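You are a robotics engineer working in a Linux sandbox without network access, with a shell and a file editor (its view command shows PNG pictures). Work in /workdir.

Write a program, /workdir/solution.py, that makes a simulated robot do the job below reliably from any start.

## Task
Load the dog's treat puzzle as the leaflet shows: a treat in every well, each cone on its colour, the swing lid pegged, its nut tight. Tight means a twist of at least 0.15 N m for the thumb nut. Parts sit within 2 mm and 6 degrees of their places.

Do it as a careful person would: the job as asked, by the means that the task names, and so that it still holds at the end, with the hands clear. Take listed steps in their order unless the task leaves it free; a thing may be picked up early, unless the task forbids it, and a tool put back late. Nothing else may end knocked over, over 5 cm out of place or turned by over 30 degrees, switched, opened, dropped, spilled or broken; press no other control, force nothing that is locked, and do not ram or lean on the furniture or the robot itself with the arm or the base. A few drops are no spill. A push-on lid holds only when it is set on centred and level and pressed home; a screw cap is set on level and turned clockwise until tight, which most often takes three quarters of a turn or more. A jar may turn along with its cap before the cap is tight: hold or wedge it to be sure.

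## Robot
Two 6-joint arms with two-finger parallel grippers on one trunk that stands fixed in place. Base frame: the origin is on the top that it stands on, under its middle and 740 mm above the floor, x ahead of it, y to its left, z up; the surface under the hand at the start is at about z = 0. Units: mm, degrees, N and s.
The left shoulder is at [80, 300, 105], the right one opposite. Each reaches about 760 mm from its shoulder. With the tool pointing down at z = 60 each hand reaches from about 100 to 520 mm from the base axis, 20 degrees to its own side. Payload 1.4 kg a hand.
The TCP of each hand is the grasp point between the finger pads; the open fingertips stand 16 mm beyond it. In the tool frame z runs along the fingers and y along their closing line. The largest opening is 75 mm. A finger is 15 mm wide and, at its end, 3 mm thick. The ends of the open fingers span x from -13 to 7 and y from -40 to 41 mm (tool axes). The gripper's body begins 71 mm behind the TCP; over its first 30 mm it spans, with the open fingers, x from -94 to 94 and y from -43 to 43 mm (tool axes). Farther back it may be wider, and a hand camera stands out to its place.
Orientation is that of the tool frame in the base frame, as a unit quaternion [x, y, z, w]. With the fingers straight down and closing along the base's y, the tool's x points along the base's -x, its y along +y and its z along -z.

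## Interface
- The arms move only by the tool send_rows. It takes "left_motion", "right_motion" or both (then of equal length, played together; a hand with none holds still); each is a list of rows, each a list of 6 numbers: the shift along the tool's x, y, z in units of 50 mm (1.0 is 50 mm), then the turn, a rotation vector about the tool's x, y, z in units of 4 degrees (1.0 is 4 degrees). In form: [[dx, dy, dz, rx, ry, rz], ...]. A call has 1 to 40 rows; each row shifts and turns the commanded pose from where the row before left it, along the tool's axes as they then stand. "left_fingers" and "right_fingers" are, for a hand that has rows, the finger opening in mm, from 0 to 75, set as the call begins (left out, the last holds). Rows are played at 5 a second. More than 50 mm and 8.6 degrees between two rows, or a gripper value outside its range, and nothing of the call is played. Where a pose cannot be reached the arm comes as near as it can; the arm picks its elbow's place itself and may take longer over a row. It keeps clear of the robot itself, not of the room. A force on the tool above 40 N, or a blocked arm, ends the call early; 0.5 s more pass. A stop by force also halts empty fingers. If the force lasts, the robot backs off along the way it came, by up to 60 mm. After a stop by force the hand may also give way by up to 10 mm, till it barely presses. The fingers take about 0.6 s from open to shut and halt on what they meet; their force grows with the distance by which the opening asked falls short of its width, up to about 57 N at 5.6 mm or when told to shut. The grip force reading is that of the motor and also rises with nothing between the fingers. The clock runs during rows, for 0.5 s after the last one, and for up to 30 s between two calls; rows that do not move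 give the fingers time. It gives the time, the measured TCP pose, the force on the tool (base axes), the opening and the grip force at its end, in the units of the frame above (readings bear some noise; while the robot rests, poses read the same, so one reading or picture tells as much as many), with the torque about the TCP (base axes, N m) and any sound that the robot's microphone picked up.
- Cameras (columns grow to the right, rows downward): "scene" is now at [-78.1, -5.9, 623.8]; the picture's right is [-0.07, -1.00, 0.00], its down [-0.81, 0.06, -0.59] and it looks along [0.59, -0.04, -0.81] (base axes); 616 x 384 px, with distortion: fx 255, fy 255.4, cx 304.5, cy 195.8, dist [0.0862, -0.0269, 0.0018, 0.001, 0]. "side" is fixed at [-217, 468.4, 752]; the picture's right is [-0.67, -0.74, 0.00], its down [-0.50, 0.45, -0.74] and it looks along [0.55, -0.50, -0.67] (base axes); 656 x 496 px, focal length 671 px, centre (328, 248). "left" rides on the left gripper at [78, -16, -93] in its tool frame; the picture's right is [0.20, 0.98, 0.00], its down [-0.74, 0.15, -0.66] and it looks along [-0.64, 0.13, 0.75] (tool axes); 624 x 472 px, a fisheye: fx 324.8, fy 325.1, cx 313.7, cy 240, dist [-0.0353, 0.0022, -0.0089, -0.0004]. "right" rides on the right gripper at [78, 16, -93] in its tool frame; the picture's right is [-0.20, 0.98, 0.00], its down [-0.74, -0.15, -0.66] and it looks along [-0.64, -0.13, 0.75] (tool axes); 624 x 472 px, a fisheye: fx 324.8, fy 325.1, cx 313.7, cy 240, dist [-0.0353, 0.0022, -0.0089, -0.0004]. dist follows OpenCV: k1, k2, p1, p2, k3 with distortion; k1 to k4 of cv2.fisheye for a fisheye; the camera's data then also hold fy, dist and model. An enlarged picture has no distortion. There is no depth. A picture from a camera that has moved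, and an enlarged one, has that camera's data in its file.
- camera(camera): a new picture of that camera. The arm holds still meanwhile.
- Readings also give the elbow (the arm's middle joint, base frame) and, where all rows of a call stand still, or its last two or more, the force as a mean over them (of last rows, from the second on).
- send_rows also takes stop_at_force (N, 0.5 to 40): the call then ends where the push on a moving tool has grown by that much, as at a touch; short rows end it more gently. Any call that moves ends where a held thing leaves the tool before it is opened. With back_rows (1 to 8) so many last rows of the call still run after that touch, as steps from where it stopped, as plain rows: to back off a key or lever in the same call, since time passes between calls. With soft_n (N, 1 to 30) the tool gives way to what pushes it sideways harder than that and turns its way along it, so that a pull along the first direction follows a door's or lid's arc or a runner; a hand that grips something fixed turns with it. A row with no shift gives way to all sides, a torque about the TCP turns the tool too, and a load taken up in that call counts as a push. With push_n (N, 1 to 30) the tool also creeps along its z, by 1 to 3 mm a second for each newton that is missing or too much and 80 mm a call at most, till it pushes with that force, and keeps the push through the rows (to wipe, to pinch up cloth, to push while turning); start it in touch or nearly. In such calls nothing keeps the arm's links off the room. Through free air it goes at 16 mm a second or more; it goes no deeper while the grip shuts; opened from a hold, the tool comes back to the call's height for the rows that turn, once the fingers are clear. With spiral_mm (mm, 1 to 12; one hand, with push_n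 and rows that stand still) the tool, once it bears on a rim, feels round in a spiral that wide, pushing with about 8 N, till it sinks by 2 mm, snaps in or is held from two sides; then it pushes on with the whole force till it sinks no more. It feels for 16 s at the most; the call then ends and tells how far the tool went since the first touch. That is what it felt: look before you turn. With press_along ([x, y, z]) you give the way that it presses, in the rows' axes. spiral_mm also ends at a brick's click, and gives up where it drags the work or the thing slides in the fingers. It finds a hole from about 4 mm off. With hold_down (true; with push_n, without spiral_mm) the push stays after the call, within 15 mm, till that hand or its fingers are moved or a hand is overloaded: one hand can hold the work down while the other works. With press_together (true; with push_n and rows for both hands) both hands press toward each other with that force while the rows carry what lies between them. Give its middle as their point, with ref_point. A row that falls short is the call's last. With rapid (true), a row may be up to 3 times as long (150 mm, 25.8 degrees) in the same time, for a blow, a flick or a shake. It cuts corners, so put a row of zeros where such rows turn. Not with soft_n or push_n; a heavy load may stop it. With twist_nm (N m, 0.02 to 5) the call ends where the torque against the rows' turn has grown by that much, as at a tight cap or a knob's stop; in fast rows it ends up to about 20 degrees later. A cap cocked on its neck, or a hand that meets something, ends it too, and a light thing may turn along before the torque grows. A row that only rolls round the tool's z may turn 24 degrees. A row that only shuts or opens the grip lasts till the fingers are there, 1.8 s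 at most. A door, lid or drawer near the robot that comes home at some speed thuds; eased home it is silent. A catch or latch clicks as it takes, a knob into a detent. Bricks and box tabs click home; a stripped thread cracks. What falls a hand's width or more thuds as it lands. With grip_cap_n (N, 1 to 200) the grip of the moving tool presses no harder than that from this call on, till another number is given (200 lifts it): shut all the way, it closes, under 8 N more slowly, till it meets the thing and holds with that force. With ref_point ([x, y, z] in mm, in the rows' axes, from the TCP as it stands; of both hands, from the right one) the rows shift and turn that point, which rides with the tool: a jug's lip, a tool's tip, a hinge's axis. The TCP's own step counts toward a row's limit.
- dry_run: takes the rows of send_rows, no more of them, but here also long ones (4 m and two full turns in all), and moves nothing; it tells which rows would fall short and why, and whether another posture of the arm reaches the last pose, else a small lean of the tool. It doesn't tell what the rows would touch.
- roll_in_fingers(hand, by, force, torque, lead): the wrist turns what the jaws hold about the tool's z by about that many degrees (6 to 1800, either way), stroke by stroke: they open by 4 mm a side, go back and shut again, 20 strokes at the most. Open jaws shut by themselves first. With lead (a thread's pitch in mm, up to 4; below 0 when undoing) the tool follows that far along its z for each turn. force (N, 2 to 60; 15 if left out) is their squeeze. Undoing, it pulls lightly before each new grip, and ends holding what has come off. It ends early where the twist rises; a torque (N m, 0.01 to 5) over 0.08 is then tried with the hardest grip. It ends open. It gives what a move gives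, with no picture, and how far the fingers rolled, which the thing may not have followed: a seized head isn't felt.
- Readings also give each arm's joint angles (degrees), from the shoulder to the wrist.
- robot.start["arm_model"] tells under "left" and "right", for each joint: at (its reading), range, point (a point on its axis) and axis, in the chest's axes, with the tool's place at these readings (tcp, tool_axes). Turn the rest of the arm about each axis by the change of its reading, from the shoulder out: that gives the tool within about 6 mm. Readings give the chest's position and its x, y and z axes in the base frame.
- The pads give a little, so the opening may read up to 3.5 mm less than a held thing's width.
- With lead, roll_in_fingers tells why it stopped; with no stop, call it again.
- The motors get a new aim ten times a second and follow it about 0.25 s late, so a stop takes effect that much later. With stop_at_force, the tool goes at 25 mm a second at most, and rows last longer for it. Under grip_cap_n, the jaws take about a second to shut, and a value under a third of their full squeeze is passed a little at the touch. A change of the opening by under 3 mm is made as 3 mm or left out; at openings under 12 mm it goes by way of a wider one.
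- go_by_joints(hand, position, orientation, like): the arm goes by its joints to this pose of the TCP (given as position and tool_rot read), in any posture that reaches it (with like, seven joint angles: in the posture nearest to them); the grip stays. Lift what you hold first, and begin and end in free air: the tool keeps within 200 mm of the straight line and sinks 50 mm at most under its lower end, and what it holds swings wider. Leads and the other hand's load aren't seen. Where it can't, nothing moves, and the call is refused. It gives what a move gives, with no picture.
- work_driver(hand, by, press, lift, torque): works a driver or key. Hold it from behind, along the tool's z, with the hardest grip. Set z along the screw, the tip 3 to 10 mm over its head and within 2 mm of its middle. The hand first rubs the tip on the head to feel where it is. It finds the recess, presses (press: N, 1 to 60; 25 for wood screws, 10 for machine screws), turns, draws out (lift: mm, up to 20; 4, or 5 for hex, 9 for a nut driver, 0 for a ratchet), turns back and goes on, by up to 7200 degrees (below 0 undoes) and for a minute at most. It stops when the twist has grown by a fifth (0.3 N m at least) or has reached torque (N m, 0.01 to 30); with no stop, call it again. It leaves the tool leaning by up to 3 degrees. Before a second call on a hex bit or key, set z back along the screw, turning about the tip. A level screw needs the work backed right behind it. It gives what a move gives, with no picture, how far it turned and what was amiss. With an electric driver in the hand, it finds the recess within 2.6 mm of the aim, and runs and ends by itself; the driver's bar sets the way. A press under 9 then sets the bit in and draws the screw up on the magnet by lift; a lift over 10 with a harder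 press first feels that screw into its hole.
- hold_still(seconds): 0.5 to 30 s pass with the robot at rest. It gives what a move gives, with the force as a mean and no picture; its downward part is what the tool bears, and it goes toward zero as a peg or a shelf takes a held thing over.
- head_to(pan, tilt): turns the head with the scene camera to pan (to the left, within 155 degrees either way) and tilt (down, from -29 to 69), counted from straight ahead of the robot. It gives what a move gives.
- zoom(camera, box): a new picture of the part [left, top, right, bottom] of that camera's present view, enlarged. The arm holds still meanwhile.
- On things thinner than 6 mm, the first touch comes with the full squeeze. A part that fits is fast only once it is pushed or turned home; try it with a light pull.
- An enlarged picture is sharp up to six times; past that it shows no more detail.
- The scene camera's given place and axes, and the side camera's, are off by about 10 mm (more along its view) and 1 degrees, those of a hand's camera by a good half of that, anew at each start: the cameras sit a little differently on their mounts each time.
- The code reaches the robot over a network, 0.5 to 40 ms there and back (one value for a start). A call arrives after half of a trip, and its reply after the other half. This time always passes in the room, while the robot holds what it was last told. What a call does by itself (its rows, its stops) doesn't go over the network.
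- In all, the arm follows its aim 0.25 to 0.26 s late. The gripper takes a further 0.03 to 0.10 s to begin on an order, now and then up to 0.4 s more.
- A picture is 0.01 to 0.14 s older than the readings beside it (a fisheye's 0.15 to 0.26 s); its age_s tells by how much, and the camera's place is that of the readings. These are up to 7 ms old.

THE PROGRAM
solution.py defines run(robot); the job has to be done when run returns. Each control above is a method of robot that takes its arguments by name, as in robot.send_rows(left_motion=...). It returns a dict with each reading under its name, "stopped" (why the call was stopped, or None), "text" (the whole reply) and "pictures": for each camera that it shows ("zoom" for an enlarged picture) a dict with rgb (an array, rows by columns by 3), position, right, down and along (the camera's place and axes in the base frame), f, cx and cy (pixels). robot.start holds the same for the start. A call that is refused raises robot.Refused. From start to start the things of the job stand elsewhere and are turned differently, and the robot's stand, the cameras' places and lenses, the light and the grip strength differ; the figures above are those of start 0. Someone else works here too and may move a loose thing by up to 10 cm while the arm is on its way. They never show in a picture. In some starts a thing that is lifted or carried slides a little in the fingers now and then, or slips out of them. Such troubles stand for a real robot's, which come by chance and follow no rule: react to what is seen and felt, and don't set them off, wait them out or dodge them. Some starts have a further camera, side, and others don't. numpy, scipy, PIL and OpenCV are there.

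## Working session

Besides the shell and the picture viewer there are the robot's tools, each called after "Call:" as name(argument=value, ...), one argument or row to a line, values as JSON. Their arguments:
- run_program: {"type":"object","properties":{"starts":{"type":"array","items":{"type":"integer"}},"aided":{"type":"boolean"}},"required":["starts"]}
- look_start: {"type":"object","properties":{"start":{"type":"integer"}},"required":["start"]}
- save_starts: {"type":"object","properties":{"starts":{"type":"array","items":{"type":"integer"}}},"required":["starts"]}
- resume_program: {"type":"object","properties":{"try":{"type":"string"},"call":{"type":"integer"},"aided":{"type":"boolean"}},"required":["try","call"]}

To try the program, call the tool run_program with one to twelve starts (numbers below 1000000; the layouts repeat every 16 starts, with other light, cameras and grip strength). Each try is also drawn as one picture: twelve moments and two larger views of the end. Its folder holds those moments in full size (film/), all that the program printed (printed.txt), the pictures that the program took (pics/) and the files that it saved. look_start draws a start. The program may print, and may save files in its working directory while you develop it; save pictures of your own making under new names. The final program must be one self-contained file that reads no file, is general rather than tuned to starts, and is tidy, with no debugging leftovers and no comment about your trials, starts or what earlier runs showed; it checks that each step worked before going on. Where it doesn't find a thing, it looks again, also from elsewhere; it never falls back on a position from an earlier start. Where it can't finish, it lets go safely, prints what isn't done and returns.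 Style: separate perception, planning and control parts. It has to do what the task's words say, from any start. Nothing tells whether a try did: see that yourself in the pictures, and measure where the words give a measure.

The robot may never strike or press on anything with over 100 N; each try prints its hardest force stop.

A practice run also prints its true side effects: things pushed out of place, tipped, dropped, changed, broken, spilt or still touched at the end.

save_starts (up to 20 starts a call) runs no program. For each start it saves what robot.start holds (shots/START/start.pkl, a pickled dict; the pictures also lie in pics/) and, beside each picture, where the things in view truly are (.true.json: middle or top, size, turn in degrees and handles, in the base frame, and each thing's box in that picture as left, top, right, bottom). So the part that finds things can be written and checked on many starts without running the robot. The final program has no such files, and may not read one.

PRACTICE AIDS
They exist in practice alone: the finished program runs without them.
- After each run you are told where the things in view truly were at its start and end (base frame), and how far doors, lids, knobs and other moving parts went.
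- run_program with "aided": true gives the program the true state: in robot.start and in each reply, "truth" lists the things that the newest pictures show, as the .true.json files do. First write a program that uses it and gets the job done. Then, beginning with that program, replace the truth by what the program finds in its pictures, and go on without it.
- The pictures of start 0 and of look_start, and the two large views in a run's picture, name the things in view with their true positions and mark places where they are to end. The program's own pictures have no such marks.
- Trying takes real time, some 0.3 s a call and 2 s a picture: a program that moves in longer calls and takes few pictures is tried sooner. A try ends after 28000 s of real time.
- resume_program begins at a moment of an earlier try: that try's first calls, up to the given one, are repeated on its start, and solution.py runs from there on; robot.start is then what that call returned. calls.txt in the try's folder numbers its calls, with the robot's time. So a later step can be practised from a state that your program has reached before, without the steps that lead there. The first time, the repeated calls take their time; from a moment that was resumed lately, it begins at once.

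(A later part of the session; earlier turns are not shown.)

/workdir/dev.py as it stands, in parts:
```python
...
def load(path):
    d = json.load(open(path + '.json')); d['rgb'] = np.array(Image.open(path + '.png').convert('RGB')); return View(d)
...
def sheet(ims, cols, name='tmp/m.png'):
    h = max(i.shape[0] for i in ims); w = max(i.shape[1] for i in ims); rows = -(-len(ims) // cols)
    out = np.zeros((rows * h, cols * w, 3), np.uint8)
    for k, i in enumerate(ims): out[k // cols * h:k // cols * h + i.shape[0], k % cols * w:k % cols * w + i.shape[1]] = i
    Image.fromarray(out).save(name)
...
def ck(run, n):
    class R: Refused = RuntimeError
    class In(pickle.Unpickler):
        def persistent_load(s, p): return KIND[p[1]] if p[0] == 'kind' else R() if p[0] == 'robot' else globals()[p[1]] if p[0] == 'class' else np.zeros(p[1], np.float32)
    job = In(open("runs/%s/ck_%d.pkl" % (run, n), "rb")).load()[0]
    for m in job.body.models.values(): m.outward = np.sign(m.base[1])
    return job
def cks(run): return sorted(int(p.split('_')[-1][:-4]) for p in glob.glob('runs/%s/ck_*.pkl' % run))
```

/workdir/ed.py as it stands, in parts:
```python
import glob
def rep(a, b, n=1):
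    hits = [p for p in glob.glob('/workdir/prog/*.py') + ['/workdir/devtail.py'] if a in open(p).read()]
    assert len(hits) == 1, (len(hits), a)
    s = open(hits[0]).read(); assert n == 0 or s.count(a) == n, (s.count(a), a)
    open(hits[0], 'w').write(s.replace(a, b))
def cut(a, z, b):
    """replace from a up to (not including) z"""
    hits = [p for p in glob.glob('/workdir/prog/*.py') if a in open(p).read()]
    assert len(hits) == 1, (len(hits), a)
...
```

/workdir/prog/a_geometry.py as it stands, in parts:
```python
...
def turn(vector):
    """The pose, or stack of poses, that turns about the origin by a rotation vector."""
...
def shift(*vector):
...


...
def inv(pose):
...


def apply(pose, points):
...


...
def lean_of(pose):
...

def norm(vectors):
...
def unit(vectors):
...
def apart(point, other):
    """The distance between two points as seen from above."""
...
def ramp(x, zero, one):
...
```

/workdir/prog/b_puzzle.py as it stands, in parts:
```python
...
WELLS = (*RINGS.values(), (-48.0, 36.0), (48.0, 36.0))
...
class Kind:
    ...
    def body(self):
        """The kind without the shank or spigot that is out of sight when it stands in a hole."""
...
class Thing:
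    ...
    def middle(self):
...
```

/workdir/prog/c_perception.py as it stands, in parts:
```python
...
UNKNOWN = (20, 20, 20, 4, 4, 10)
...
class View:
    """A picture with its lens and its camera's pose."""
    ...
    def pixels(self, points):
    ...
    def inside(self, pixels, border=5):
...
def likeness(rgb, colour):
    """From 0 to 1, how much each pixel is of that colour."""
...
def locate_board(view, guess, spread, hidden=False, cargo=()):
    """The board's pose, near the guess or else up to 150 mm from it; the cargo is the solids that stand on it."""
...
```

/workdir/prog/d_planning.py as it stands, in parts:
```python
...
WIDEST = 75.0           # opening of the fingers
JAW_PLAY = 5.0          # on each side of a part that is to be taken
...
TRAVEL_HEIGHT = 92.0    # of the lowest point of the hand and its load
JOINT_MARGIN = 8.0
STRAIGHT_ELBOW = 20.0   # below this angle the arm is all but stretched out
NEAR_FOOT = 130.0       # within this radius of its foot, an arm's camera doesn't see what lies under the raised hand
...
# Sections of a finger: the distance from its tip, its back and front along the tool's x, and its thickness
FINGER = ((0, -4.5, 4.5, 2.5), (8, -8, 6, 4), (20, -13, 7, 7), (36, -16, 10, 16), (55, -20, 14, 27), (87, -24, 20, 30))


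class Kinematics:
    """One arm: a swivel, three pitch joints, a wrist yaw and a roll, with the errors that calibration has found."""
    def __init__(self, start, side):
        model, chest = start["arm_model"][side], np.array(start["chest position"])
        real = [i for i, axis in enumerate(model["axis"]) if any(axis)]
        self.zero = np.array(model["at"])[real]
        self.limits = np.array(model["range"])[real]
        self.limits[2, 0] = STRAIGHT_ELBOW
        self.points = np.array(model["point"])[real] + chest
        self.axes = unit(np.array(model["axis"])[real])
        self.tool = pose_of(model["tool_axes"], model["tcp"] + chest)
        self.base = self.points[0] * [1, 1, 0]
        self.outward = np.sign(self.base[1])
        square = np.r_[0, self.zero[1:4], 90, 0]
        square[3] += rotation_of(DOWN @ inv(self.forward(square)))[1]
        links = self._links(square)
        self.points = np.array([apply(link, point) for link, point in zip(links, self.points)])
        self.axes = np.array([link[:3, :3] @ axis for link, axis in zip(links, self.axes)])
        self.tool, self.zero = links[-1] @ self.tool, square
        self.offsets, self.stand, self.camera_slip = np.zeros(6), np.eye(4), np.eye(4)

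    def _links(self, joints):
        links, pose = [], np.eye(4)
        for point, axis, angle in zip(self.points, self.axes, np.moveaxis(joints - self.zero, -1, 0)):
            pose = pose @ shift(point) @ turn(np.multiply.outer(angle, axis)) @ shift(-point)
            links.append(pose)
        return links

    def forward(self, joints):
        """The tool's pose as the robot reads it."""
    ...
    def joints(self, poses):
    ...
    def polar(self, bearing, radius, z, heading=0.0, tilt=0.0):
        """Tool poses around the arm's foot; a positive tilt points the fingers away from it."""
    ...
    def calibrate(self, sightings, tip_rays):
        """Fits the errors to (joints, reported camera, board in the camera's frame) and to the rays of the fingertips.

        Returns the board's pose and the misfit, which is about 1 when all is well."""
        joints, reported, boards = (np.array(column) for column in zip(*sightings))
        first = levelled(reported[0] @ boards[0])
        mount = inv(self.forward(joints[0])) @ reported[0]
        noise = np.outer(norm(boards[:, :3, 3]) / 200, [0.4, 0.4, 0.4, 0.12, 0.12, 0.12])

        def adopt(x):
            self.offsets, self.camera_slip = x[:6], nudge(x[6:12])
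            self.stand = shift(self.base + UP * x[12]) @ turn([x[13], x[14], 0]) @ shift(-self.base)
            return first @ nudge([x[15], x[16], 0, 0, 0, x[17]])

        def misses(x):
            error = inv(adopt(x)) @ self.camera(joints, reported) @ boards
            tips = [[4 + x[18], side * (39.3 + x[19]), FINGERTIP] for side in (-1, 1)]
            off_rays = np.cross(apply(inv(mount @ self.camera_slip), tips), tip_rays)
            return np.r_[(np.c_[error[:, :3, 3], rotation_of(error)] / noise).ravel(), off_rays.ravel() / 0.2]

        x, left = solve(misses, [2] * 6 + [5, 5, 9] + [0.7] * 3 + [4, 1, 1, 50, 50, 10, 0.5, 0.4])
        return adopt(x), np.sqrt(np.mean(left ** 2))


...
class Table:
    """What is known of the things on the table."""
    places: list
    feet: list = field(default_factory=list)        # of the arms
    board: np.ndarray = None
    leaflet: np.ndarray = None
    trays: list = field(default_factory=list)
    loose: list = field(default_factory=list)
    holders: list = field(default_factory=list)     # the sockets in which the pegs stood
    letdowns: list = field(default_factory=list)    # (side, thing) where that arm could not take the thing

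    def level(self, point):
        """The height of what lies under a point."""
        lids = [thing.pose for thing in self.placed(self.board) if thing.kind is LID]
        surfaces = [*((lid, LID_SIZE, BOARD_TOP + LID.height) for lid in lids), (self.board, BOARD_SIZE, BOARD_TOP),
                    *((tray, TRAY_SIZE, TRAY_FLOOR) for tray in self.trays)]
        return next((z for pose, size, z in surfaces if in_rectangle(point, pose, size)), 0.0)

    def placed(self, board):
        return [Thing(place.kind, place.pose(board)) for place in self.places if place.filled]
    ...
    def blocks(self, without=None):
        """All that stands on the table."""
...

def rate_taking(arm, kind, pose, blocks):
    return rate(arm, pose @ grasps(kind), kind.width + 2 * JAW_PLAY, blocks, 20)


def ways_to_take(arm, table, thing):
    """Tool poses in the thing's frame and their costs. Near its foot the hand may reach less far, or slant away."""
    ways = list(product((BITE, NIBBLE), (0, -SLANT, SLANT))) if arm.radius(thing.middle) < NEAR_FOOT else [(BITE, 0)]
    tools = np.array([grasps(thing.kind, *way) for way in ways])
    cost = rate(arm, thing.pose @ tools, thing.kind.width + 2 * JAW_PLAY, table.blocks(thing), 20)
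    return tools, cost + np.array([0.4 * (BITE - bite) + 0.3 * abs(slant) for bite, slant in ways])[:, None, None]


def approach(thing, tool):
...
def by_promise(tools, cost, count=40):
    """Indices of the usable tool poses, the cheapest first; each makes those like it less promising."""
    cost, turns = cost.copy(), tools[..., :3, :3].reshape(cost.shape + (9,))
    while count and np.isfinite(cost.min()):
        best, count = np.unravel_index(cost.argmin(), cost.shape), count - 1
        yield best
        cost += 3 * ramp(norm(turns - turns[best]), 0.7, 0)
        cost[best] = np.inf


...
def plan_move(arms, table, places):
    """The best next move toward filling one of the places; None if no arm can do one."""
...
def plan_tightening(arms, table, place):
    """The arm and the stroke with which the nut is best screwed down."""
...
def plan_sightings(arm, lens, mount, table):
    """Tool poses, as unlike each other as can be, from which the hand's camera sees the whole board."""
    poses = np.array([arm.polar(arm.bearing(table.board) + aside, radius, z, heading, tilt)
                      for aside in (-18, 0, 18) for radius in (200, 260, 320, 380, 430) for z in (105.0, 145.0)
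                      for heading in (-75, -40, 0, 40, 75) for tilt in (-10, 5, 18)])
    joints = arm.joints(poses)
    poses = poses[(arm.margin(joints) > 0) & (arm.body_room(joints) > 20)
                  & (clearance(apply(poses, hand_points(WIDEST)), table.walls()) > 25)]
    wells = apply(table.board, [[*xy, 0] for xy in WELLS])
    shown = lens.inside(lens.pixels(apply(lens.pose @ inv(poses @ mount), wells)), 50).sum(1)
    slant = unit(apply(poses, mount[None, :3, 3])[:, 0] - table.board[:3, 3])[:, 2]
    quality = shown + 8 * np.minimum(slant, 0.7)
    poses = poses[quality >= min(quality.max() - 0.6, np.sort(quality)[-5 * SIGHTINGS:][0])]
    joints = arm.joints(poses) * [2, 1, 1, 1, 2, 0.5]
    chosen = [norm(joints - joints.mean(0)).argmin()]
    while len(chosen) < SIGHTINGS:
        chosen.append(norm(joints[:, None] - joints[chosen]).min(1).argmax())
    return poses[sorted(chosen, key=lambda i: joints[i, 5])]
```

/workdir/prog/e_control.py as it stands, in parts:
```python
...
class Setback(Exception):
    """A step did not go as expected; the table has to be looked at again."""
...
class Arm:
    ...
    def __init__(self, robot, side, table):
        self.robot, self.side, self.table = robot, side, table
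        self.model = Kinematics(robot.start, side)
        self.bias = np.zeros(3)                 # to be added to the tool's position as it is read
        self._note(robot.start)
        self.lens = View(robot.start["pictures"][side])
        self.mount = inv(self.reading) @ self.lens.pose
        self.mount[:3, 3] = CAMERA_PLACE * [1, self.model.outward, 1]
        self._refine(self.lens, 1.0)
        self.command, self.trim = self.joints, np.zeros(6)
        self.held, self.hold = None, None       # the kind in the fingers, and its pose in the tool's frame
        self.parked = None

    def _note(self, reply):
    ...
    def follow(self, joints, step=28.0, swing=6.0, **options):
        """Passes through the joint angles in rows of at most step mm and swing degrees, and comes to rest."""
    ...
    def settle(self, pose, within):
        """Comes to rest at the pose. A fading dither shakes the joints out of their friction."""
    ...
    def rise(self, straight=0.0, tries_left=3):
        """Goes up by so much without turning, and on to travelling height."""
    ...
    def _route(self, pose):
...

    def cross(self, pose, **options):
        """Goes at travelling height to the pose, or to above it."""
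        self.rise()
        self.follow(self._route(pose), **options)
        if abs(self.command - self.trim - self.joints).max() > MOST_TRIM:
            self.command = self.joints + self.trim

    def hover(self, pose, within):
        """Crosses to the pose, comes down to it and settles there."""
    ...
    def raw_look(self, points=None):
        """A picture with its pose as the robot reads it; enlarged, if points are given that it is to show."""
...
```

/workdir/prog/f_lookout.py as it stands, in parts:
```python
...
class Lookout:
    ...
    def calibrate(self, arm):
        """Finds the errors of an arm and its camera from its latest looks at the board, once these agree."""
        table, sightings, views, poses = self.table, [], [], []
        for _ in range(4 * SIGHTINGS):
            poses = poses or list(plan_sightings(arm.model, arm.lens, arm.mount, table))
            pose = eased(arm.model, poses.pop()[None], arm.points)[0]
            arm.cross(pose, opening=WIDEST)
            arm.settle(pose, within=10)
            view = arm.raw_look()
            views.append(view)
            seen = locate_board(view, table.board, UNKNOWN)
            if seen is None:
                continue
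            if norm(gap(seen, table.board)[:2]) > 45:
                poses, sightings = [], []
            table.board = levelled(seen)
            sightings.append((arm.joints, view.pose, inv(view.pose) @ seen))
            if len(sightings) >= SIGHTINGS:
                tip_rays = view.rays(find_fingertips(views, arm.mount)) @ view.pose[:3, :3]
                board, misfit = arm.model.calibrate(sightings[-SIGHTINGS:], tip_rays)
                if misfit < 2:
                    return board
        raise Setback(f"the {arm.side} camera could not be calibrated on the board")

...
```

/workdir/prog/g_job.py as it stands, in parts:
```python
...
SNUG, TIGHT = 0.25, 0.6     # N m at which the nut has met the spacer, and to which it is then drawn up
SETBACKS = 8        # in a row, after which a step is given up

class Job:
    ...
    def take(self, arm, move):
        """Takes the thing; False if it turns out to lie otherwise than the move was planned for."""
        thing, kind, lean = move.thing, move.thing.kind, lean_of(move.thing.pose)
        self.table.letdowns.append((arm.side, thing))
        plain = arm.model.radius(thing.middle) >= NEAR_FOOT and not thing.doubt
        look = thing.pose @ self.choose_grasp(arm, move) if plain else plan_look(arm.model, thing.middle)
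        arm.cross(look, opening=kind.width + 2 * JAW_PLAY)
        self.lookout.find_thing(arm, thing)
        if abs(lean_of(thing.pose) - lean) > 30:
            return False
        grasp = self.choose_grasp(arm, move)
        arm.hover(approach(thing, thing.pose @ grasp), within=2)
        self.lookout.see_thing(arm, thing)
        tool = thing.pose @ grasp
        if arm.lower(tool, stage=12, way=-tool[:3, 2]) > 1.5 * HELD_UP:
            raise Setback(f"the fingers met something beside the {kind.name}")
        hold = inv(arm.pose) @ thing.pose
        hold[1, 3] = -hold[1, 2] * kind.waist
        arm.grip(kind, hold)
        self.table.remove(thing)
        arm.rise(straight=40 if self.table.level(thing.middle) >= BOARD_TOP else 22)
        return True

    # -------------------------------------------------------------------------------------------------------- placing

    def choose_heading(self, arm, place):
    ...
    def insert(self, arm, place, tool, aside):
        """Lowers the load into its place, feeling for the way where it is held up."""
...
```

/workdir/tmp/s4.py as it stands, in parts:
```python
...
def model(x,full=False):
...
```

```bash
cd /workdir; grep -l go_by_joints exp/*.py; for f in $(grep -l go_by_joints exp/*.py); do echo "== $f"; cat $f; done | head -80; cat exp/e19.py; cat exp/e31.py; tail -30 runs/046_start87/trace.txt | cut -c1-260
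```

```text
exp/e5.py
== exp/e5.py

import pickle, re
def run(robot):
    np.set_printoptions(precision=1, suppress=True, linewidth=200)
    arm = Arm(robot, 'left'); m = arm.model
    out = []
    def brief(r): return ' '.join(l for l in r['text'].split('\n') if not l.startswith(('left_', 'right_', 'chest', 'head', 'time')))[:600]
    print(sorted(robot.start.keys()))
    for bearing, zs, hs, ts in ((0, (9, 40, 85), range(-120, 121, 15), range(-50, 31, 10)), (60, (9,), (-60, 0, 60), (-30, 0)), (120, (9,), (-60, 0, 60), (-30, 0)), (-60, (9,), (-60, 0, 60), (-30, 0))):
      for z in zs:
        for h in hs:
            for t in ts:
                rs = np.arange(200, 47, -4.0)
                poses = np.array([m.polar(bearing, r, z, h, t) @ shift(0, 0, -16) for r in rs])
                q = m.inverse(poses)
                ok = m.margin(q) > -2
                if not ok[0]: continue
                n = len(ok) if ok.all() else int(np.argmin(ok))
                P = np.concatenate([m.forward(arm.command)[None], (shift(0, 0, 60) @ poses[0])[None], poses[:n]])
                st = inv(P[:-1]) @ P[1:]
                rows = np.c_[st[:, :3, 3] / 50, rotation_of(st) / 4]
                txt = robot.dry_run(left_motion=rows.tolist())['text']
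                f = re.search(r'fall short: row (\d+)', txt)
                out.append((bearing, z, h, t, rs[:n], q[:n], int(f.group(1)) - 2 if f else None, txt))
    pickle.dump(out, open('map.pkl', 'wb'))
    # falling short for real
    P0 = m.forward(arm.command)
    r = robot.send_rows(left_motion=[[0, 0, -0.9, 0, 0, 0]] * 2 + [[-0.9, 0, 0, 0, 0, 0]] * 8); print('A', r['left_position'], r['stopped'], brief(r))
    r = robot.send_rows(left_motion=[[0.9, 0, 0, 0, 0, 0]] * 4); print('B', r['left_position'], r['stopped'], brief(r))
    r = robot.go_by_joints(hand='left', position=[380, 300, 120], orientation=[0, 1, 0, 0]); print('C', r['left_position'], r['left_tool_rot'], r['stopped'], brief(r), r['time_s'])
    r = robot.send_rows(left_motion=[[0.5, 0, 0, 0, 0, 0]] * 12); print('D', r['left_position'], r['stopped'], brief(r))
    r = robot.send_rows(left_motion=[[-0.5, 0, 0, 0, 0, 0]] * 6); print('E', r['left_position'], r['stopped'], brief(r))
    print(sorted(r.keys()))
def _resumed(robot, job):
    job.troubles = (Setback, robot.Refused)
    job.do_step(next(s for s in job.steps if not all(p.done for p in s))); job.leave(); job.report()
def _work(job):
    arm = job.body.use('left'); t = job.table
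    cone = [x for x in t.loose if x.kind.name == 'red cone'][0]
    def see():
        arm.cross(plan_look(arm.model, cone.middle), opening=35)
        job.lookout.find_thing(arm, cone)
    see()
    for x, y in ((-46, 24), (-42, 24), (-38, 24), (-34, 24), (-5, 61), (-5, 57), (-5, 53), (-5, 49), (14, 55), (14, 51), (14, 47), (34, 22), (30, 22)):
        tools = shift(*cone.middle[:2], 8.5 + FINGERTIP) @ about('z', np.arange(0, 360, 10.0)) @ DOWN @ shift(-x, -y, 0)
        cost = rate(arm.model, tools, 35, t.blocks(cone), 40)
        tool = tools[cost.argmin()]
        arm.hover(shift(0, 0, 42) @ tool, within=0.8)
        left = arm.lower(tool, stage=6)
        before = cone.middle
        at = apply(inv(arm.pose), cone.middle)
        arm.rise(straight=45)
        see()
        print('cone at', (x, y), at[:2], 'cost %.1f left %.1f' % (cost.min(), left), 'moved', tool[:3, :3].T @ (cone.middle - before))
Job.work = _work
[32 76s] locate_board q=0.86/602/4 [-0.6 36.9 23.   6.1 -5.3 -1.1]
[35 83s] locate_board q=0.90/739/4 [-15.2  21.5  11.    8.9  -1.8   0.9]
[38 89s] locate_board q=0.85/697/4 [ 12.6 -14.1  23.7   7.2  -4.1  -0.1]
[41 95s] locate_board q=0.92/752/4 [16.4 -5.3 16.3  5.4 -6.   0.6]
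[44 102s] locate_board NONE q=0.18/146/4 
[47 108s] locate_board q=0.91/748/4 [-17.6  10.5  17.1   7.3  -3.5  -0.1]
[50 114s] locate_board q=0.90/734/4 [ 7.3 -0.9 34.9  6.5 -4.2  0.3]
[53 124s] locate_board NONE q=0.21/153/4 
[56 130s] locate_board q=0.74/574/1 [-6.  -9.4 23.2  6.3 -4.9  0. ]
[56 130s] calibrate misfit 0.83 board [319.1  15.6  32. ] 3.9 dq [-0.1  0.4 -1.4  9.2  1.4 -1.2] slip [ 4.6 -1.3  1.7 -0.1 -0.5  0.3] stand [  0.   -0.  -16.1  -0.4  -0.5   0. ]
[60 137s] locate_board q=0.99/810/4 [  4.1 -18.5   2.6  -0.6  -1.1   2.8]
[63 146s] locate_board q=0.84/687/4 [  1.9 -26.5   9.7  -1.9  -1.1   1.2]
[66 152s] locate_board q=0.91/696/1 [-2.9  6.8  6.2 -1.  -1.5  0.1]
[69 158s] locate_board q=0.98/749/4 [ 7.8 -9.4  7.7 -2.1 -1.   0.1]
[72 164s] locate_board q=0.87/709/4 [ 1.9  0.7  7.8 -1.7 -1.3 -0.1]
[75 171s] locate_board q=0.82/670/4 [ -7.4 -12.1   6.5  -1.8  -0.3  -0.1]
[78 178s] locate_board q=0.93/759/1 [ 9.4 12.4  6.4 -0.9 -1.7  0. ]
[81 184s] locate_board q=0.95/778/4 [ -5.6 -11.2  11.7  -1.3  -1.3   0. ]
[81 184s] calibrate misfit 0.64 board [337.1  16.6  32. ] 4.8 dq [-0.   0.3 -0.7  2.4 -0.4  0.2] slip [-7.1 -5.  -4.   0.   0.3 -0.2] stand [ 0.   0.  -8.8  0.4 -0.5  0. ]
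[85 200s] locate_board q=0.99/755/4 [ 2.6 39.3 30.8  5.8 -5.6 -0.9]
[88 207s] locate_board q=0.88/719/4 [-19.6  14.4   5.6   8.5  -2.    0.6]
[92 215s] locate_board q=0.93/765/4 [15.7 -4.2 24.9  7.3 -4.1  0.1]
[96 223s] send_rows | right hand out of reach, approached as far as the arm can: row 1 (row 1: joint 4 at its end (1 is at the shoulder); short by 11.0 mm and 3.0 degrees) right joints allow a turn about the tool's z of: [0.0, -80.0]
[96 223s] SETBACK the right arm fell short of its aim
[99 228s] send_rows | right hand out of reach, approached as far as the arm can: row 2 (row 2: joint 4 at its end (1 is at the shoulder); short by 10.0 mm and 2.0 degrees) right joints allow a turn about the tool's z of: [10.0, -80.0]
[99 228s] SETBACK the right arm fell short of its aim
[101 232s] send_rows | right hand out of reach, approached as far as the arm can: row 4 (row 4: joint 4 at its end (1 is at the shoulder); short by 19.0 mm and 3.0 degrees) right joints allow a turn about the tool's z of: [10.0, -90.0]
[101 232s] SETBACK the right arm fell short of its aim
[102 233s] send_rows | right hand out of reach, approached as far as the arm can: row 4 (row 4: joint 4 at its end (1 is at the shoulder); short by 19.0 mm and 3.0 degrees) right joints allow a turn about the tool's z of: [10.0, -90.0]
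[102 233s] SETBACK the right arm fell short of its aim
```

```bash
cd /workdir; ls -t exp | head -8; for f in $(ls -t exp | head -5 | tail -4); do echo "== $f"; cat exp/$f; done | head -90; cat runs/052_start87/printed.txt | cut -c1-400 | head -30; cat runs/052_start87/calls.txt | tail -12 | cut -c1-200
```

```text
e31.py
e30.py
e20.py
e22.py
e21.py
e19.py
e18.py
e17.py
== e30.py
_pl = Arm._send
def _send2(s, rows, *a, **k):
    r = _pl(s, rows, *a, **k)
    _log('SEND', s.side, len(rows), 'robot', np.delete(r[s.side + '_joint angles'], 2), 'mine', s.joints, 'bias', s.bias, 'pos', r[s.side + '_position'])
    return r
Arm._send = _send2
_pp = Arm.play
def _play2(s, path, **k):
    _log('PLAY', s.side, 'from', s.command, 'to', path[-1], 'max', path.max(0), 'trim', s.trim)
    return _pp(s, path, **k)
Arm.play = _play2
Job.work = lambda s: None
== e20.py
def _resumed(robot, job):
    import re
    T = job.table; th = [t for t in T.loose if t.kind is TREAT][0]; out = []
    side = 'left'; arm = job.body.use(side); m = arm.model
    arm.cross(plan_look(m, th.middle), opening=75)
    br = Kinematics.body_room
    def dry(way, **k): return robot._r.dry_run(**{side + '_motion': arm._rows(way + arm.trim).tolist()}, **k)['text']
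    Kinematics.body_room = lambda s, j: br(s, j)
    A, G, c = ways_to_take(m, T, th); G = th.pose @ G
    Kinematics.body_room = br
    _log('count', np.isfinite(c).sum((1, 2)))
    first = True
    for opening in (35,):
        arm.set_fingers(opening, rows=6)
        for i in np.argwhere(np.isfinite(c)):
            i = tuple(i); tool = G[i]; z = tool[:3, 2]; az = round(np.degrees(np.arctan2(-z[1], -z[0])))
            if i[0] % 5 < 3 or -125 < az < -40: continue
            route = arm._route(tool); slope = arm._slope(m.pose(route[-1]), tool)
            r = route[::-1 - len(route) // 30][::-1]
            way = np.vstack([r, slope, m.joints(tool)])
            txt = dry(way)
            bad = re.search(r'fall short: row ([\d, ]+)', txt); bad = [int(x) - len(r) for x in bad.group(1).split(',')] if bad else []
            by = re.search(r'short by ([\d.]+) mm', txt); ok = None
            if not bad:
                inward = unit((m.base - tool[:3, 3]) * [1, 1, 0])
                ok = [int('fall short' not in dry(np.vstack([way, m.joints(shift(d) @ tool)]))) for d in (5 * inward, 10 * inward, 15 * inward, 12 * UP, 25 * UP, 12 * UP + 5 * inward)]
                if first:
                    first = False
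                    try: _log('with fingers', dry(np.vstack([way, m.joints(shift(5 * inward) @ tool)]), left_fingers=75)[:200])
                    except robot.Refused as e: _log('refused', e)
            j = m.joints(tool)
            _log(side, i[0], TILTS[i[1]], 'az', az, 'c', round(c[i], 1), j.round(), 'room', m.body_room(j).round(1), bad, by and by.group(1), 'NOPOSE' if 'no clear' in txt else '', ok)
== e22.py
def _run(robot):
    job = Job(robot); job.table.leaflet = shift(900, 0, 0); job.body.park(); raw = robot._r; out = []
    arm = job.body.arms['left']; m = arm.model; arm.cross(m.polar(30, 260, 150.)); rng = np.random.default_rng(2); ways = []
    while len(ways) < 260:
        az = rng.uniform(-180, 180); tilt = rng.uniform(0, 45); z = rng.choice([20, 20, 25, 40, 70, 110, 130])
        R = about('z', az) @ about('y', tilt) @ about('z', -az + rng.uniform(-180, 180)) @ DOWN
        P = shift(m.base + UP * z) @ about('z', 30) @ shift(np.arange(300, 30, -3.)[:, None] * [1, 0, 0]) @ R
        q = m.joints(P); ok = m.margin(q) > -6; room = m.body_room(q)
        end = min(np.argmax(room < -22) if (room < -22).any() else len(q), np.argmax(~ok[40:]) + 40 if (~ok[40:]).any() else len(q))
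        if end < 30 or not ok[end - 28:end].all() or room[end - 1] > 12 or room[end - 28] < 30: continue
        ways.append(np.vstack([np.linspace(arm.joints, q[end - 28], 10)[1:9], q[end - 28:end]]))
    for opening in (75, 42, 22):
        arm.set_fingers(opening, rows=6)
        for way in ways:
            try: t = raw.dry_run(left_motion=arm._rows(way).tolist())['text']
            except robot.Refused as e: t = 'REFUSED %s' % e
            out.append((opening, way, t))
    _pk.dump(out, open('dry.pkl', 'wb'))
== e21.py
def _run(robot):
    import re
    R = Rotation.from_quat(robot.start['left_tool_rot']).as_matrix()
    _log(robot.start['text'][:1500])
    def probe(tag):
        for size in (8, 20):
            line = []
            for d in product((-1, 0, 1), repeat=3):
                if d[2] < 0: continue
                v = R.T @ (np.array(d) / max(np.linalg.norm(d), 1) * size) / 50
                t = robot._r.dry_run(left_motion=[[*v.tolist(), 0, 0, 0]])['text']
                by = re.search(r'short by ([\d.]+) mm', t); line.append('%s:%s' % (''.join('-0+'[k + 1] for k in d), by.group(1) if by else 'ok'))
            _log(tag, size, ' '.join(line))
        line = []
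        for k in range(3):
            for s in (-6, 6):
                v = R.T @ (np.eye(3)[k] * s) / 4
                t = robot._r.dry_run(left_motion=[[0, 0, 0, *v.tolist()]])['text']
                by = re.search(r'short by ([\d.]+) mm and ([\d.]+)', t); line.append('%s%d:%s' % ('xyz'[k], s, by.groups() if by else 'ok'))
        _log(tag, 'rot', ' '.join(line), t[-200:])
    probe('held')
    r = robot.send_rows(left_motion=[[0] * 6] * 4, left_fingers=67); _log(r['text'][-400:])
    probe('open')
    r = robot.send_rows(left_motion=[[0] * 6] * 4, left_fingers=35); _log(r['text'][-400:])
222.1 [488.8, -64.3, 115.9] [30.0, 45.8, 0.0, 42.3, 75.0, 84.6, -36.9] [0.39, -0.65, -0.02] None ["right joints allow a turn about the tool's z of: [20.0, -80.0]"]
aim [ 30.  38.  50.  70.  85. -37.] [484.5 -68.4 144.2]
222.9 [486.3, -68.6, 144.2] [29.9, 38.6, 0.0, 48.9, 70.5, 85.1, -37.0] [-0.02, -0.02, 0.03] None []
rows to [ 30.  33.  58.  70.  85. -37.]
224.2 [460.9, -81.7, 142.8] [30.0, 33.3, 0.0, 57.4, 70.3, 85.0, -36.9] [-0.03, 0.07, -0.02] None ["right joints allow a turn about the tool's z of: [160.0, -80.0]"]
rows to [ 30.  28.  66.  73.  85. -37.]
225.5 [424.0, -101.9, 136.0] [30.1, 28.6, 0.0, 65.4, 73.2, 84.8, -36.9] [0.01, 0.02, 0.0] None ["right joints allow a turn about the tool's z of: [160.0, -80.0]"]
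rows to [ 30.  28.  66.  76.  85. -37.]
226.9 [413.2, -107.7, 134.8] [30.2, 28.5, 0.0, 65.6, 75.9, 85.0, -36.8] [0.04, -0.04, 0.0] None ["right joints allow a turn about the tool's z of: [160.0, -80.0]"]
rows to [ 30.  28.  66.  79.  85. -37.]
228.2 [401.7, -115.4, 137.3] [30.1, 28.1, 0.0, 65.6, 79.1, 84.9, -36.9] [-0.01, 0.02, -0.05] None ["right joints allow a turn about the tool's z of: [160.0, -80.0]"]
rows to [ 30.  28.  66.  82.  85. -37.]
229.5 [396.8, -118.0, 135.1] [30.2, 28.1, 0.0, 66.2, 79.9, 85.0, -36.8] [0.05, -0.14, 0.0] None ["right joints allow a turn about the tool's z of: [160.0, -80.0]"]
rows to [ 30.  28.  66.  85.  85. -37.]
230.8 [398.5, -117.2, 137.5] [30.1, 28.1, 0.0, 65.6, 80.0, 85.0, -36.9] [0.15, -0.32, -0.03] None ["right joints allow a turn about the tool's z of: [160.0, -80.0]"]
rows to [ 30.  28.  66.  82.  85. -37.]
232.2 [399.0, -117.5, 137.4] [30.1, 28.1, 0.0, 65.7, 79.9, 85.1, -36.9] [0.09, -0.09, -0.01] None ["right joints allow a turn about the tool's z of: [160.0, -80.0]"]
rows to [ 30.  28.  66.  76.  85. -37.]
233.5 [412.1, -111.0, 137.1] [30.0, 28.2, 0.0, 65.6, 76.5, 85.2, -36.9] [-0.03, 0.0, 0.0] None ["right joints allow a turn about the tool's z of: [160.0, -80.0]"]
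aim [ 30.  28.  66.  76.  85. -37.] [ 412.2 -110.1  136.6]
234.2 [411.4, -110.4, 137.7] [30.1, 28.1, 0.0, 65.6, 76.5, 85.2, -36.9] [0.0, -0.03, 0.0] None []
94 218.7 s send_rows
95 222.1 s send_rows
96 222.9 s go_by_joints
97 224.2 s send_rows
98 225.5 s send_rows
99 226.9 s send_rows
100 228.2 s send_rows
101 229.5 s send_rows
102 230.8 s send_rows
103 232.2 s send_rows
104 233.5 s send_rows
105 234.2 s go_by_joints
```

```bash
cd /workdir; cat > tmp/t60.py <<'E'
from dev import *
import dev
s=pickle.load(open('shots/87/start.pkl','rb'))
ims=[]
for side in ('left','right'):
    v=View(s['pictures'][side])
    R=Rotation.from_quat(s[side+'_tool_rot']).as_rotvec(degrees=True); P=shift(s[side+'_position'])@turn(R)
    im=cv2.resize(np.uint8(255*(v.image/255)**.6),None,fx=1.5,fy=1.5)
    for F,c in ((FINGER,(0,255,0)),(((0, -4.5, 4.5, 2.5), (8, -8, 6, 4), (20, -13, 7, 7), (36, -28, 10, 16), (55, -38, 14, 27), (87, -45, 20, 30)),(255,0,0))):
        for sd in (-1,1):
            for sh in (0,1):
                pts=np.array([[b,sd*(37.5+sh*t),16-up] for up,b,f,t in F])
                px=v.pixels(apply(P,pts))*1.5
                cv2.polylines(im,[np.int32(px)],False,c,1)
    ims.append(im)
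sheet(ims,2)
E
PYTHONPATH=.:$PYTHONPATH python3 tmp/t60.py; ls runs/053_start107 runs/053_start107/film | head -30
```

```text
runs/053_start107:
calls.txt
film
film.png
fits.pkl
pics
printed.txt
solution.py
trace.txt

runs/053_start107/film:
00_0s.png
01_29s.png
02_54s.png
03_79s.png
04_103s.png
05_134s.png
06_169s.png
07_214s.png
08_268s.png
09_318s.png
10_394s.png
11_479s.png
```

View /workdir/tmp/m.png

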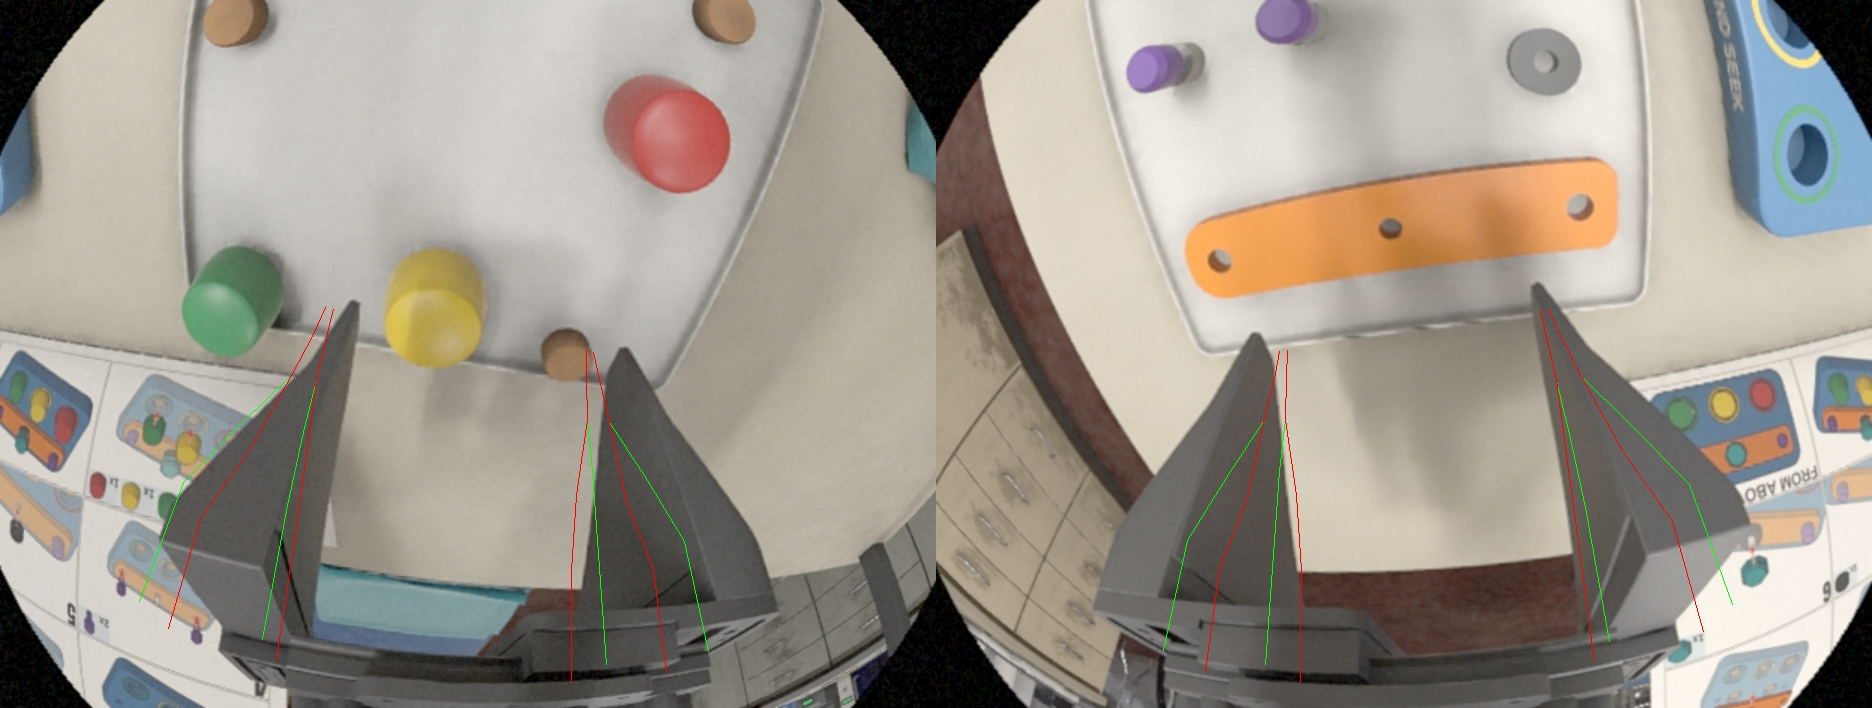

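```bash
cd /workdir; cp -r prog prog_v7; PYTHONPATH=.:$PYTHONPATH python3 - <<'E'
from ed import *
rep('''FINGER = ((0, -4.5, 4.5, 2.5), (8, -8, 6, 4), (20, -13, 7, 7), (36, -16, 10, 16), (55, -20, 14, 27), (87, -24, 20, 30))
''','''FINGER = ((0, -4.5, 4.5, 2.5), (8, -8, 6, 4), (20, -14, 7, 7), (28, -21, 8.5, 11.5), (36, -27, 10, 16),
          (55, -36, 14, 27), (87, -45, 20, 30))
''')
rep('''JOINT_MARGIN = 8.0
''','''JOINT_MARGIN = 8.0      # kept from a joint's stops
JOINT_ERRORS = 2.5, 9.0     # of a joint's reading: as much as that margin covers, and as large as it may be
''')
rep('''        self.limits = np.array(model["range"])[real]
        self.limits[2, 0] = STRAIGHT_ELBOW
''','''        self.stops = np.array(model["range"])[real]
        self.stops[2, 0] = STRAIGHT_ELBOW
        self.limits = self._limits(np.full((6, 2), JOINT_ERRORS[1]))
''')
rep('''    def _links(self, joints):
''','''    def _limits(self, errors):
        """The joints' stops as they read, if they lie nearer by these errors."""
        return self.stops + np.maximum(errors - JOINT_ERRORS[0], 0) * [1, -1]

    def _links(self, joints):
''')
rep('''[4, 1, 1, 50, 50, 10, 0.5, 0.4])
''','''[4, 1, 1, 50, 50, 10, 0.5, 0.4])
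        self.limits = self._limits(np.outer(x[:6], [-1, 1]))
''')
rep('''    letdowns: list = field(default_factory=list)    # (side, thing) where that arm could not take the thing
''','''    letdowns: list = field(default_factory=list)    # (side, thing) where that arm could not take the thing
    snags: list = field(default_factory=list)       # tool poses on the way to which the fingers met something
''')
rep('''def rate_taking(arm, kind, pose, blocks):
''','''def likeness(tools, tool, within):
    """From 1 down to 0 at so many degrees, how alike each of the tool poses is turned to another one."""
    return ramp(np.linalg.norm(tools[..., :3, :3] - tool[:3, :3], axis=(-2, -1)), np.radians(within) * np.sqrt(2), 0)


def rate_taking(arm, kind, pose, blocks):
''')
rep('''thing.kind.width + 2 * JAW_PLAY, table.blocks(thing), 20)
''','''thing.kind.width + 2 * JAW_PLAY, table.blocks(thing), 20)
    cost += sum(8 * likeness(thing.pose @ tools, snag, 50) for snag in table.snags
                if apart(snag[:3, 3], thing.middle) < 25)
''')
rep('''    cost, turns = cost.copy(), tools[..., :3, :3].reshape(cost.shape + (9,))
''','''    cost = cost.copy()
''')
rep('''3 * ramp(norm(turns - turns[best]), 0.7, 0)''','''3 * likeness(tools, tools[best], 28)''')
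rep('''            raise Setback(f"the fingers met something beside the {kind.name}")
''','''            self.table.snags.append(tool)
            raise Setback(f"the fingers met something beside the {kind.name}")
''')
rep('''SETBACKS = 8        # in a row, after which a step is given up''','''SETBACKS = 12       # after which a step is given up''')
rep('''        self.command, self.trim = self.joints, np.zeros(6)
        self.held, self.hold''','''        self.command, self.trim = self.joints, np.zeros(6)
        self.astray = False                     # whether rows were cut short, so that the command is only guessed
        self.held, self.hold''')
rep('''                    return True
                if reply["stopped"]:
''','''                    return True
                self.astray = True
                if reply["stopped"]:
''')
rep('''        self.rise()
        self.follow(self._route(pose), **options)
''','''        self.rise()
        route = self._route(pose)
        if self.astray:
            self._anchor(route[0] + self.trim)
        self.follow(route, **options)
''')
rep('''    def cross(self, pose, **options):
''','''    def _anchor(self, joints):
        """Rows only add to the command; this sets it outright."""
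        pose = self.model.forward(joints)
        with suppress(self.robot.Refused):
            self._note(self.robot.go_by_joints(
                hand=self.side, position=(pose[:3, 3] - self.bias).tolist(), like=np.insert(joints, 2, 0).tolist(),
                orientation=Rotation.from_matrix(pose[:3, :3]).as_quat().tolist()))
            self.command, self.astray = joints, False

    def cross(self, pose, **options):
''')
E
cat > tmp/t61.py <<'E'
from dev import *
import dev
for run in ('046_start87','046_start107','046_start102','046_start120','046_start106'):
  try: job=ck(run,cks(run)[0])
  except Exception as e: print(run,e); continue
  s=pickle.load(open('shots/%d/start.pkl'%(int(run.split('start')[1])%16),'rb'))
  for side in ('left','right'):
    a=job.body.arms[side]; m=Kinematics(s,side)
    lens=View(s['pictures'][side]); R=Rotation.from_quat(s[side+'_tool_rot']).as_rotvec(degrees=True); P=shift(s[side+'_position'])@turn(R)
    mount=inv(P)@lens.pose
    for lim in (m.stops,m.limits):
        m.limits=lim
        S=plan_sightings(m,lens,mount,job.table); q=m.joints(S)
        wells = apply(job.table.board, [[*xy, 0] for xy in WELLS])
        shown = lens.inside(lens.pixels(apply(lens.pose @ inv(S @ mount), wells)), 50).sum(1)
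        slant = unit(apply(S, mount[None, :3, 3])[:, 0] - job.table.board[:3, 3])[:, 2]
        print(run,side,'std',q.std(0).round(0),'q4',q[:,3].round(),'shown',shown,'slant',slant.round(2))
    print('park',m.joints(m.polar(75*m.outward,240,195.,tilt=10.)))
E
PYTHONPATH=.:$PYTHONPATH python3 tmp/t61.py
```

```text
046_start87 list index out of range
046_start107 left std [16. 11. 15.  8.  9. 44.] q4 [77. 70. 78. 76. 53. 76. 76.] shown [5 5 5 5 5 5 5] slant [0.7  0.7  0.72 0.71 0.64 0.68 0.91]
046_start107 left std [13. 10. 12.  3.  8. 44.] q4 [68. 70. 63. 63. 62. 69. 70.] shown [5 5 5 5 5 5 5] slant [0.61 0.7  0.6  0.63 0.76 0.62 0.74]
park [-75.01  -4.43  91.82  82.61  90.    -0.01]
046_start107 right std [16. 11. 13.  3. 10. 52.] q4 [78. 75. 78. 76. 75. 76. 68.] shown [5 5 5 5 5 5 5] slant [0.63 0.7  0.74 0.73 0.66 0.92 0.67]
046_start107 right std [15. 10. 13.  3. 11. 48.] q4 [68. 61. 68. 63. 67. 70. 68.] shown [5 5 5 5 5 5 5] slant [0.62 0.62 0.67 0.64 0.64 0.68 0.67]
park [-75.    -4.42  91.83  82.59  90.    -0.01]
046_start102 left std [ 9. 10. 15.  4. 12. 59.] q4 [78. 76. 70. 78. 76. 78. 68.] shown [5 5 4 5 4 4 5] slant [0.73 0.67 0.7  0.64 0.73 0.76 0.58]
046_start102 left std [14.  9. 12.  3. 11. 46.] q4 [72. 67. 70. 65. 62. 70. 68.] shown [5 5 4 5 5 5 5] slant [0.64 0.51 0.7  0.67 0.53 0.56 0.58]
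park [-75.    -4.43  91.85  82.59  90.     0.01]
046_start102 right std [17. 10. 16.  3. 10. 50.] q4 [78. 76. 77. 76. 76. 67. 74.] shown [5 5 5 5 5 5 5] slant [0.64 0.89 0.63 0.73 0.68 0.65 0.83]
046_start102 right std [14. 11. 13.  3.  9. 39.] q4 [68. 71. 68. 70. 63. 62. 70.] shown [5 5 5 5 5 5 5] slant [0.63 0.82 0.7  0.72 0.65 0.78 0.68]
park [-75.    -4.44  91.87  82.58  90.    -0.01]
046_start120 left std [11.  9. 14.  5.  9. 46.] q4 [78. 76. 74. 76. 62. 69. 76.] shown [5 5 5 5 5 5 5] slant [0.71 0.63 0.66 0.67 0.62 0.63 0.82]
046_start120 left std [10. 11. 11.  2. 11. 52.] q4 [72. 70. 67. 69. 65. 68. 72.] shown [4 5 5 5 5 5 4] slant [0.72 0.59 0.57 0.63 0.67 0.58 0.75]
park [-75.01  -4.45  91.87  82.57  90.    -0.02]
046_start120 right std [15. 13. 13.  2. 12. 59.] q4 [71. 78. 76. 77. 77. 76. 78.] shown [5 5 5 5 5 5 5] slant [0.67 0.7  0.78 0.8  0.77 0.75 0.67]
046_start120 right std [15. 13. 11.  1.  9. 51.] q4 [71. 71. 71. 69. 68. 71. 71.] shown [5 5 5 5 5 5 5] slant [0.67 0.69 0.65 0.73 0.7  0.64 0.66]
park [-74.99  -4.45  91.86  82.58  90.     0.01]
046_start106 left std [13. 12. 17.  3. 10. 55.] q4 [77. 74. 70. 69. 76. 74. 79.] shown [5 5 5 5 5 5 5] slant [0.67 0.72 0.68 0.72 0.67 0.78 0.64]
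046_start106 left std [14. 11. 13.  3. 11. 46.] q4 [68. 70. 63. 63. 62. 70. 68.] shown [5 5 5 5 5 5 5] slant [0.69 0.68 0.58 0.6  0.72 0.65 0.62]
park [-75.    -4.45  91.85  82.6   90.     0.  ]
046_start106 right std [13. 10. 17.  2. 10. 48.] q4 [78. 74. 76. 79. 78. 76. 76.] shown [5 5 5 5 5 5 5] slant [0.77 0.62 0.65 0.69 0.68 0.62 0.62]
046_start106 right std [12. 13. 15.  3. 11. 46.] q4 [68. 66. 62. 69. 70. 68. 72.] shown [5 5 5 5 5 5 4] slant [0.57 0.55 0.59 0.59 0.69 0.55 0.73]
park [-75.01  -4.44  91.83  82.6   90.    -0.02]
```

```bash
cd /workdir; PYTHONPATH=.:$PYTHONPATH python3 - <<'E'
from ed import *
rep('JOINT_ERRORS = 2.5, 9.0 ','JOINT_ERRORS = 2.5, 7.5 ')
rep('for tilt in (-10, 5, 18)])','for tilt in (-10, -3, 4, 11, 18)])')
rep('''            arm.cross(pose, opening=WIDEST)
            arm.settle(pose, within=10)
            view = arm.raw_look()
''','''            with suppress(OutOfReach):
                arm.cross(pose, opening=WIDEST)
                arm.settle(pose, within=10)
            view = arm.raw_look()
''')
rep('''            seen = locate_board(view, table.board, UNKNOWN)
            if seen is None:
''','''            seen = locate_board(view, table.board, UNKNOWN)
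            if seen is None or arm.astray:
''')
E
PYTHONPATH=.:$PYTHONPATH python3 tmp/t61.py | awk 'NR%3==0'; cat tmp/eq.py | head -50
```

```text
046_start107 left std [13. 10. 13.  4.  7. 52.] q4 [69. 74. 70. 63. 74. 73. 70.] shown [5 5 5 5 5 5 5] slant [0.65 0.65 0.7  0.63 0.68 0.66 0.74]
046_start107 right std [13. 11. 15.  3. 10. 55.] q4 [69. 74. 68. 68. 70. 74. 68.] shown [5 5 5 5 5 5 5] slant [0.67 0.66 0.67 0.65 0.68 0.83 0.67]
046_start102 left std [11.  9. 14.  3.  9. 54.] q4 [72. 73. 73. 70. 65. 73. 68.] shown [5 5 5 4 5 4 5] slant [0.64 0.64 0.6  0.7  0.67 0.7  0.58]
046_start102 right std [14. 11. 15.  3. 10. 47.] q4 [68. 74. 68. 70. 67. 70. 74.] shown [5 5 5 5 5 5 5] slant [0.63 0.66 0.7  0.72 0.66 0.68 0.83]
046_start120 left std [13.  5.  9.  4.  8. 44.] q4 [68. 74. 70. 62. 71. 65. 73.] shown [5 5 5 5 5 5 5] slant [0.61 0.66 0.63 0.62 0.68 0.67 0.79]
046_start120 right std [14. 11. 11.  2.  8. 57.] q4 [71. 70. 73. 73. 73. 74. 71.] shown [5 5 5 5 5 5 5] slant [0.67 0.65 0.93 0.77 0.75 0.87 0.67]
046_start106 left std [13.  7. 13.  2. 11. 55.] q4 [68. 74. 70. 74. 70. 74. 69.] shown [5 5 5 5 5 5 5] slant [0.69 0.72 0.68 0.64 0.65 0.78 0.67]
046_start106 right std [13. 10. 14.  4.  8. 44.] q4 [72. 74. 70. 62. 70. 73. 73.] shown [5 5 5 5 5 5 5] slant [0.69 0.62 0.6  0.59 0.6  0.64 0.75]
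import sys, glob, pickle
src=open('/workdir/dev.py').read().replace("/workdir/prog/", "/workdir/%s/"%sys.argv[1])
exec(src)
out=[]
for run in ('045_start29','045_start73','045_start104'):
    for n in cks(run)[::2]:
        job=ck(run,n)
        step=next(s for s in job.steps if not all(p.done for p in s)); places=[p for p in step if not p.done]
        if places[0].filled: 
            s,st=plan_tightening(job.body.models,job.table,places[0]); out.append((s,st)); continue
        m=plan_move(job.body.models,job.table,places)
        out.append(m and (m.cost,m.side,m.thing.pose,m.place.xy,m.onward,m.spot))
        out.append(np.array(sorted(map(tuple,job.table.blocks()))))
    job=ck(run,cks(run)[0])
    for p in sorted(glob.glob('runs/%s/pics/*.png'%run))[::25]:
        v=load(p[:-4])
        for k in PARTS: out.append([[(a,b) for a,b in r] for r in find_parts(v,k,job.table.level)])
    for f in fits('runs/'+run)[::60]:
        v=fitview('runs/'+run,f); k=KIND[f['kind']]; k=replace(k,solids=k.solids[:f['nsolids']])
        r=fit(v,k,f['guess'],f['spread'],f['reach'],fithidden(v,f),f['pivot']); out.append((r.pose,r.share))
    v=load('runs/%s/pics/000_scene'%run); b=search_board(v,BOARD_BOX); out.append((b,search_furniture(v,TABLE_BOX,b)))
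pickle.dump(out,open('tmp/eq_%s.pkl'%sys.argv[1],'wb'))
```

```bash
cd /workdir; PYTHONPATH=.:$PYTHONPATH python3 - <<'E'
from ed import *
rep('''            with suppress(OutOfReach):
                arm.cross(pose, opening=WIDEST)
                arm.settle(pose, within=10)
''','''            try:
                arm.cross(pose, opening=WIDEST)
                arm.settle(pose, within=10)
            except OutOfReach:
                continue
''')
rep('if seen is None or arm.astray:','if seen is None:')
E
cat > tmp/t62.py <<'E'
import sys, glob, pickle
src=open('/workdir/dev.py').read().replace("/workdir/prog/", "/workdir/%s/"%sys.argv[1])
exec(src)
out={}
for run in sorted(p.split('/')[1] for p in glob.glob('runs/04[56]_*')):
    for n in cks(run):
        job=ck(run,n); job.table.snags=[]
        if sys.argv[1]=='prog':
            for m in job.body.models.values():
                m.stops=m.limits; m.limits=m._limits(np.outer(m.offsets,[-1,1]))
        step=next(s for s in job.steps if not all(p.done for p in s)); places=[p for p in step if not p.done]
        if places[0].filled:
            p=places[0]; home = replace(p, seat=p.seat - p.thread, thread=0.0)
            s,st=plan_tightening(job.body.models,job.table,home); out[run,n]=('tighten',s,len(st),round(180-lean_of(st[0])),False); continue
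        m=plan_move(job.body.models,job.table,places)
        out[run,n]=(places[0].kind.name,None,np.inf,None,None) if m is None else (m.thing.kind.name,m.side,round(m.cost,1),m.thing.middle[:2].round(),m.spot is not None)
pickle.dump(out,open('tmp/pl_%s.pkl'%sys.argv[1],'wb'))
E
export OMP_NUM_THREADS=1; (PYTHONPATH=.:$PYTHONPATH timeout 560 python3 tmp/t62.py prog &  PYTHONPATH=.:$PYTHONPATH timeout 560 python3 tmp/t62.py prog_v7; wait); python3 - <<'E'
import pickle
a=pickle.load(open('/workdir/tmp/pl_prog_v7.pkl','rb')); b=pickle.load(open('/workdir/tmp/pl_prog.pkl','rb'))
print(len(a))
for k in a:
    if abs(a[k][2]-b[k][2])>0.9 or a[k][2]!=a[k][2] or a[k][4]!=b[k][4]: print(k,a[k],b[k])
E
```

```text
366
('045_start73', 212) ('treat', 'left', np.float64(2.6), array([305., 350.]), False) ('treat', 'left', np.float64(2.7), array([305., 350.]), True)
('045_start73', 610) ('green cone', 'left', np.float64(2.1), array([361., 143.]), False) ('green cone', 'left', np.float64(2.3), array([361., 143.]), True)
('046_start106', 460) ('tighten', 'right', 45, 5, False) ('tighten', 'right', 44, 5, False)
('046_start89', 204) ('treat', 'left', np.float64(2.5), array([305., 351.]), False) ('treat', 'left', np.float64(2.8), array([305., 351.]), True)
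('046_start89', 608) ('green cone', 'left', np.float64(2.1), array([361., 145.]), False) ('green cone', 'left', np.float64(2.3), array([361., 145.]), True)
('046_start90', 506) ('tighten', 'right', 45, 5, False) ('tighten', 'right', 44, 5, False)
```

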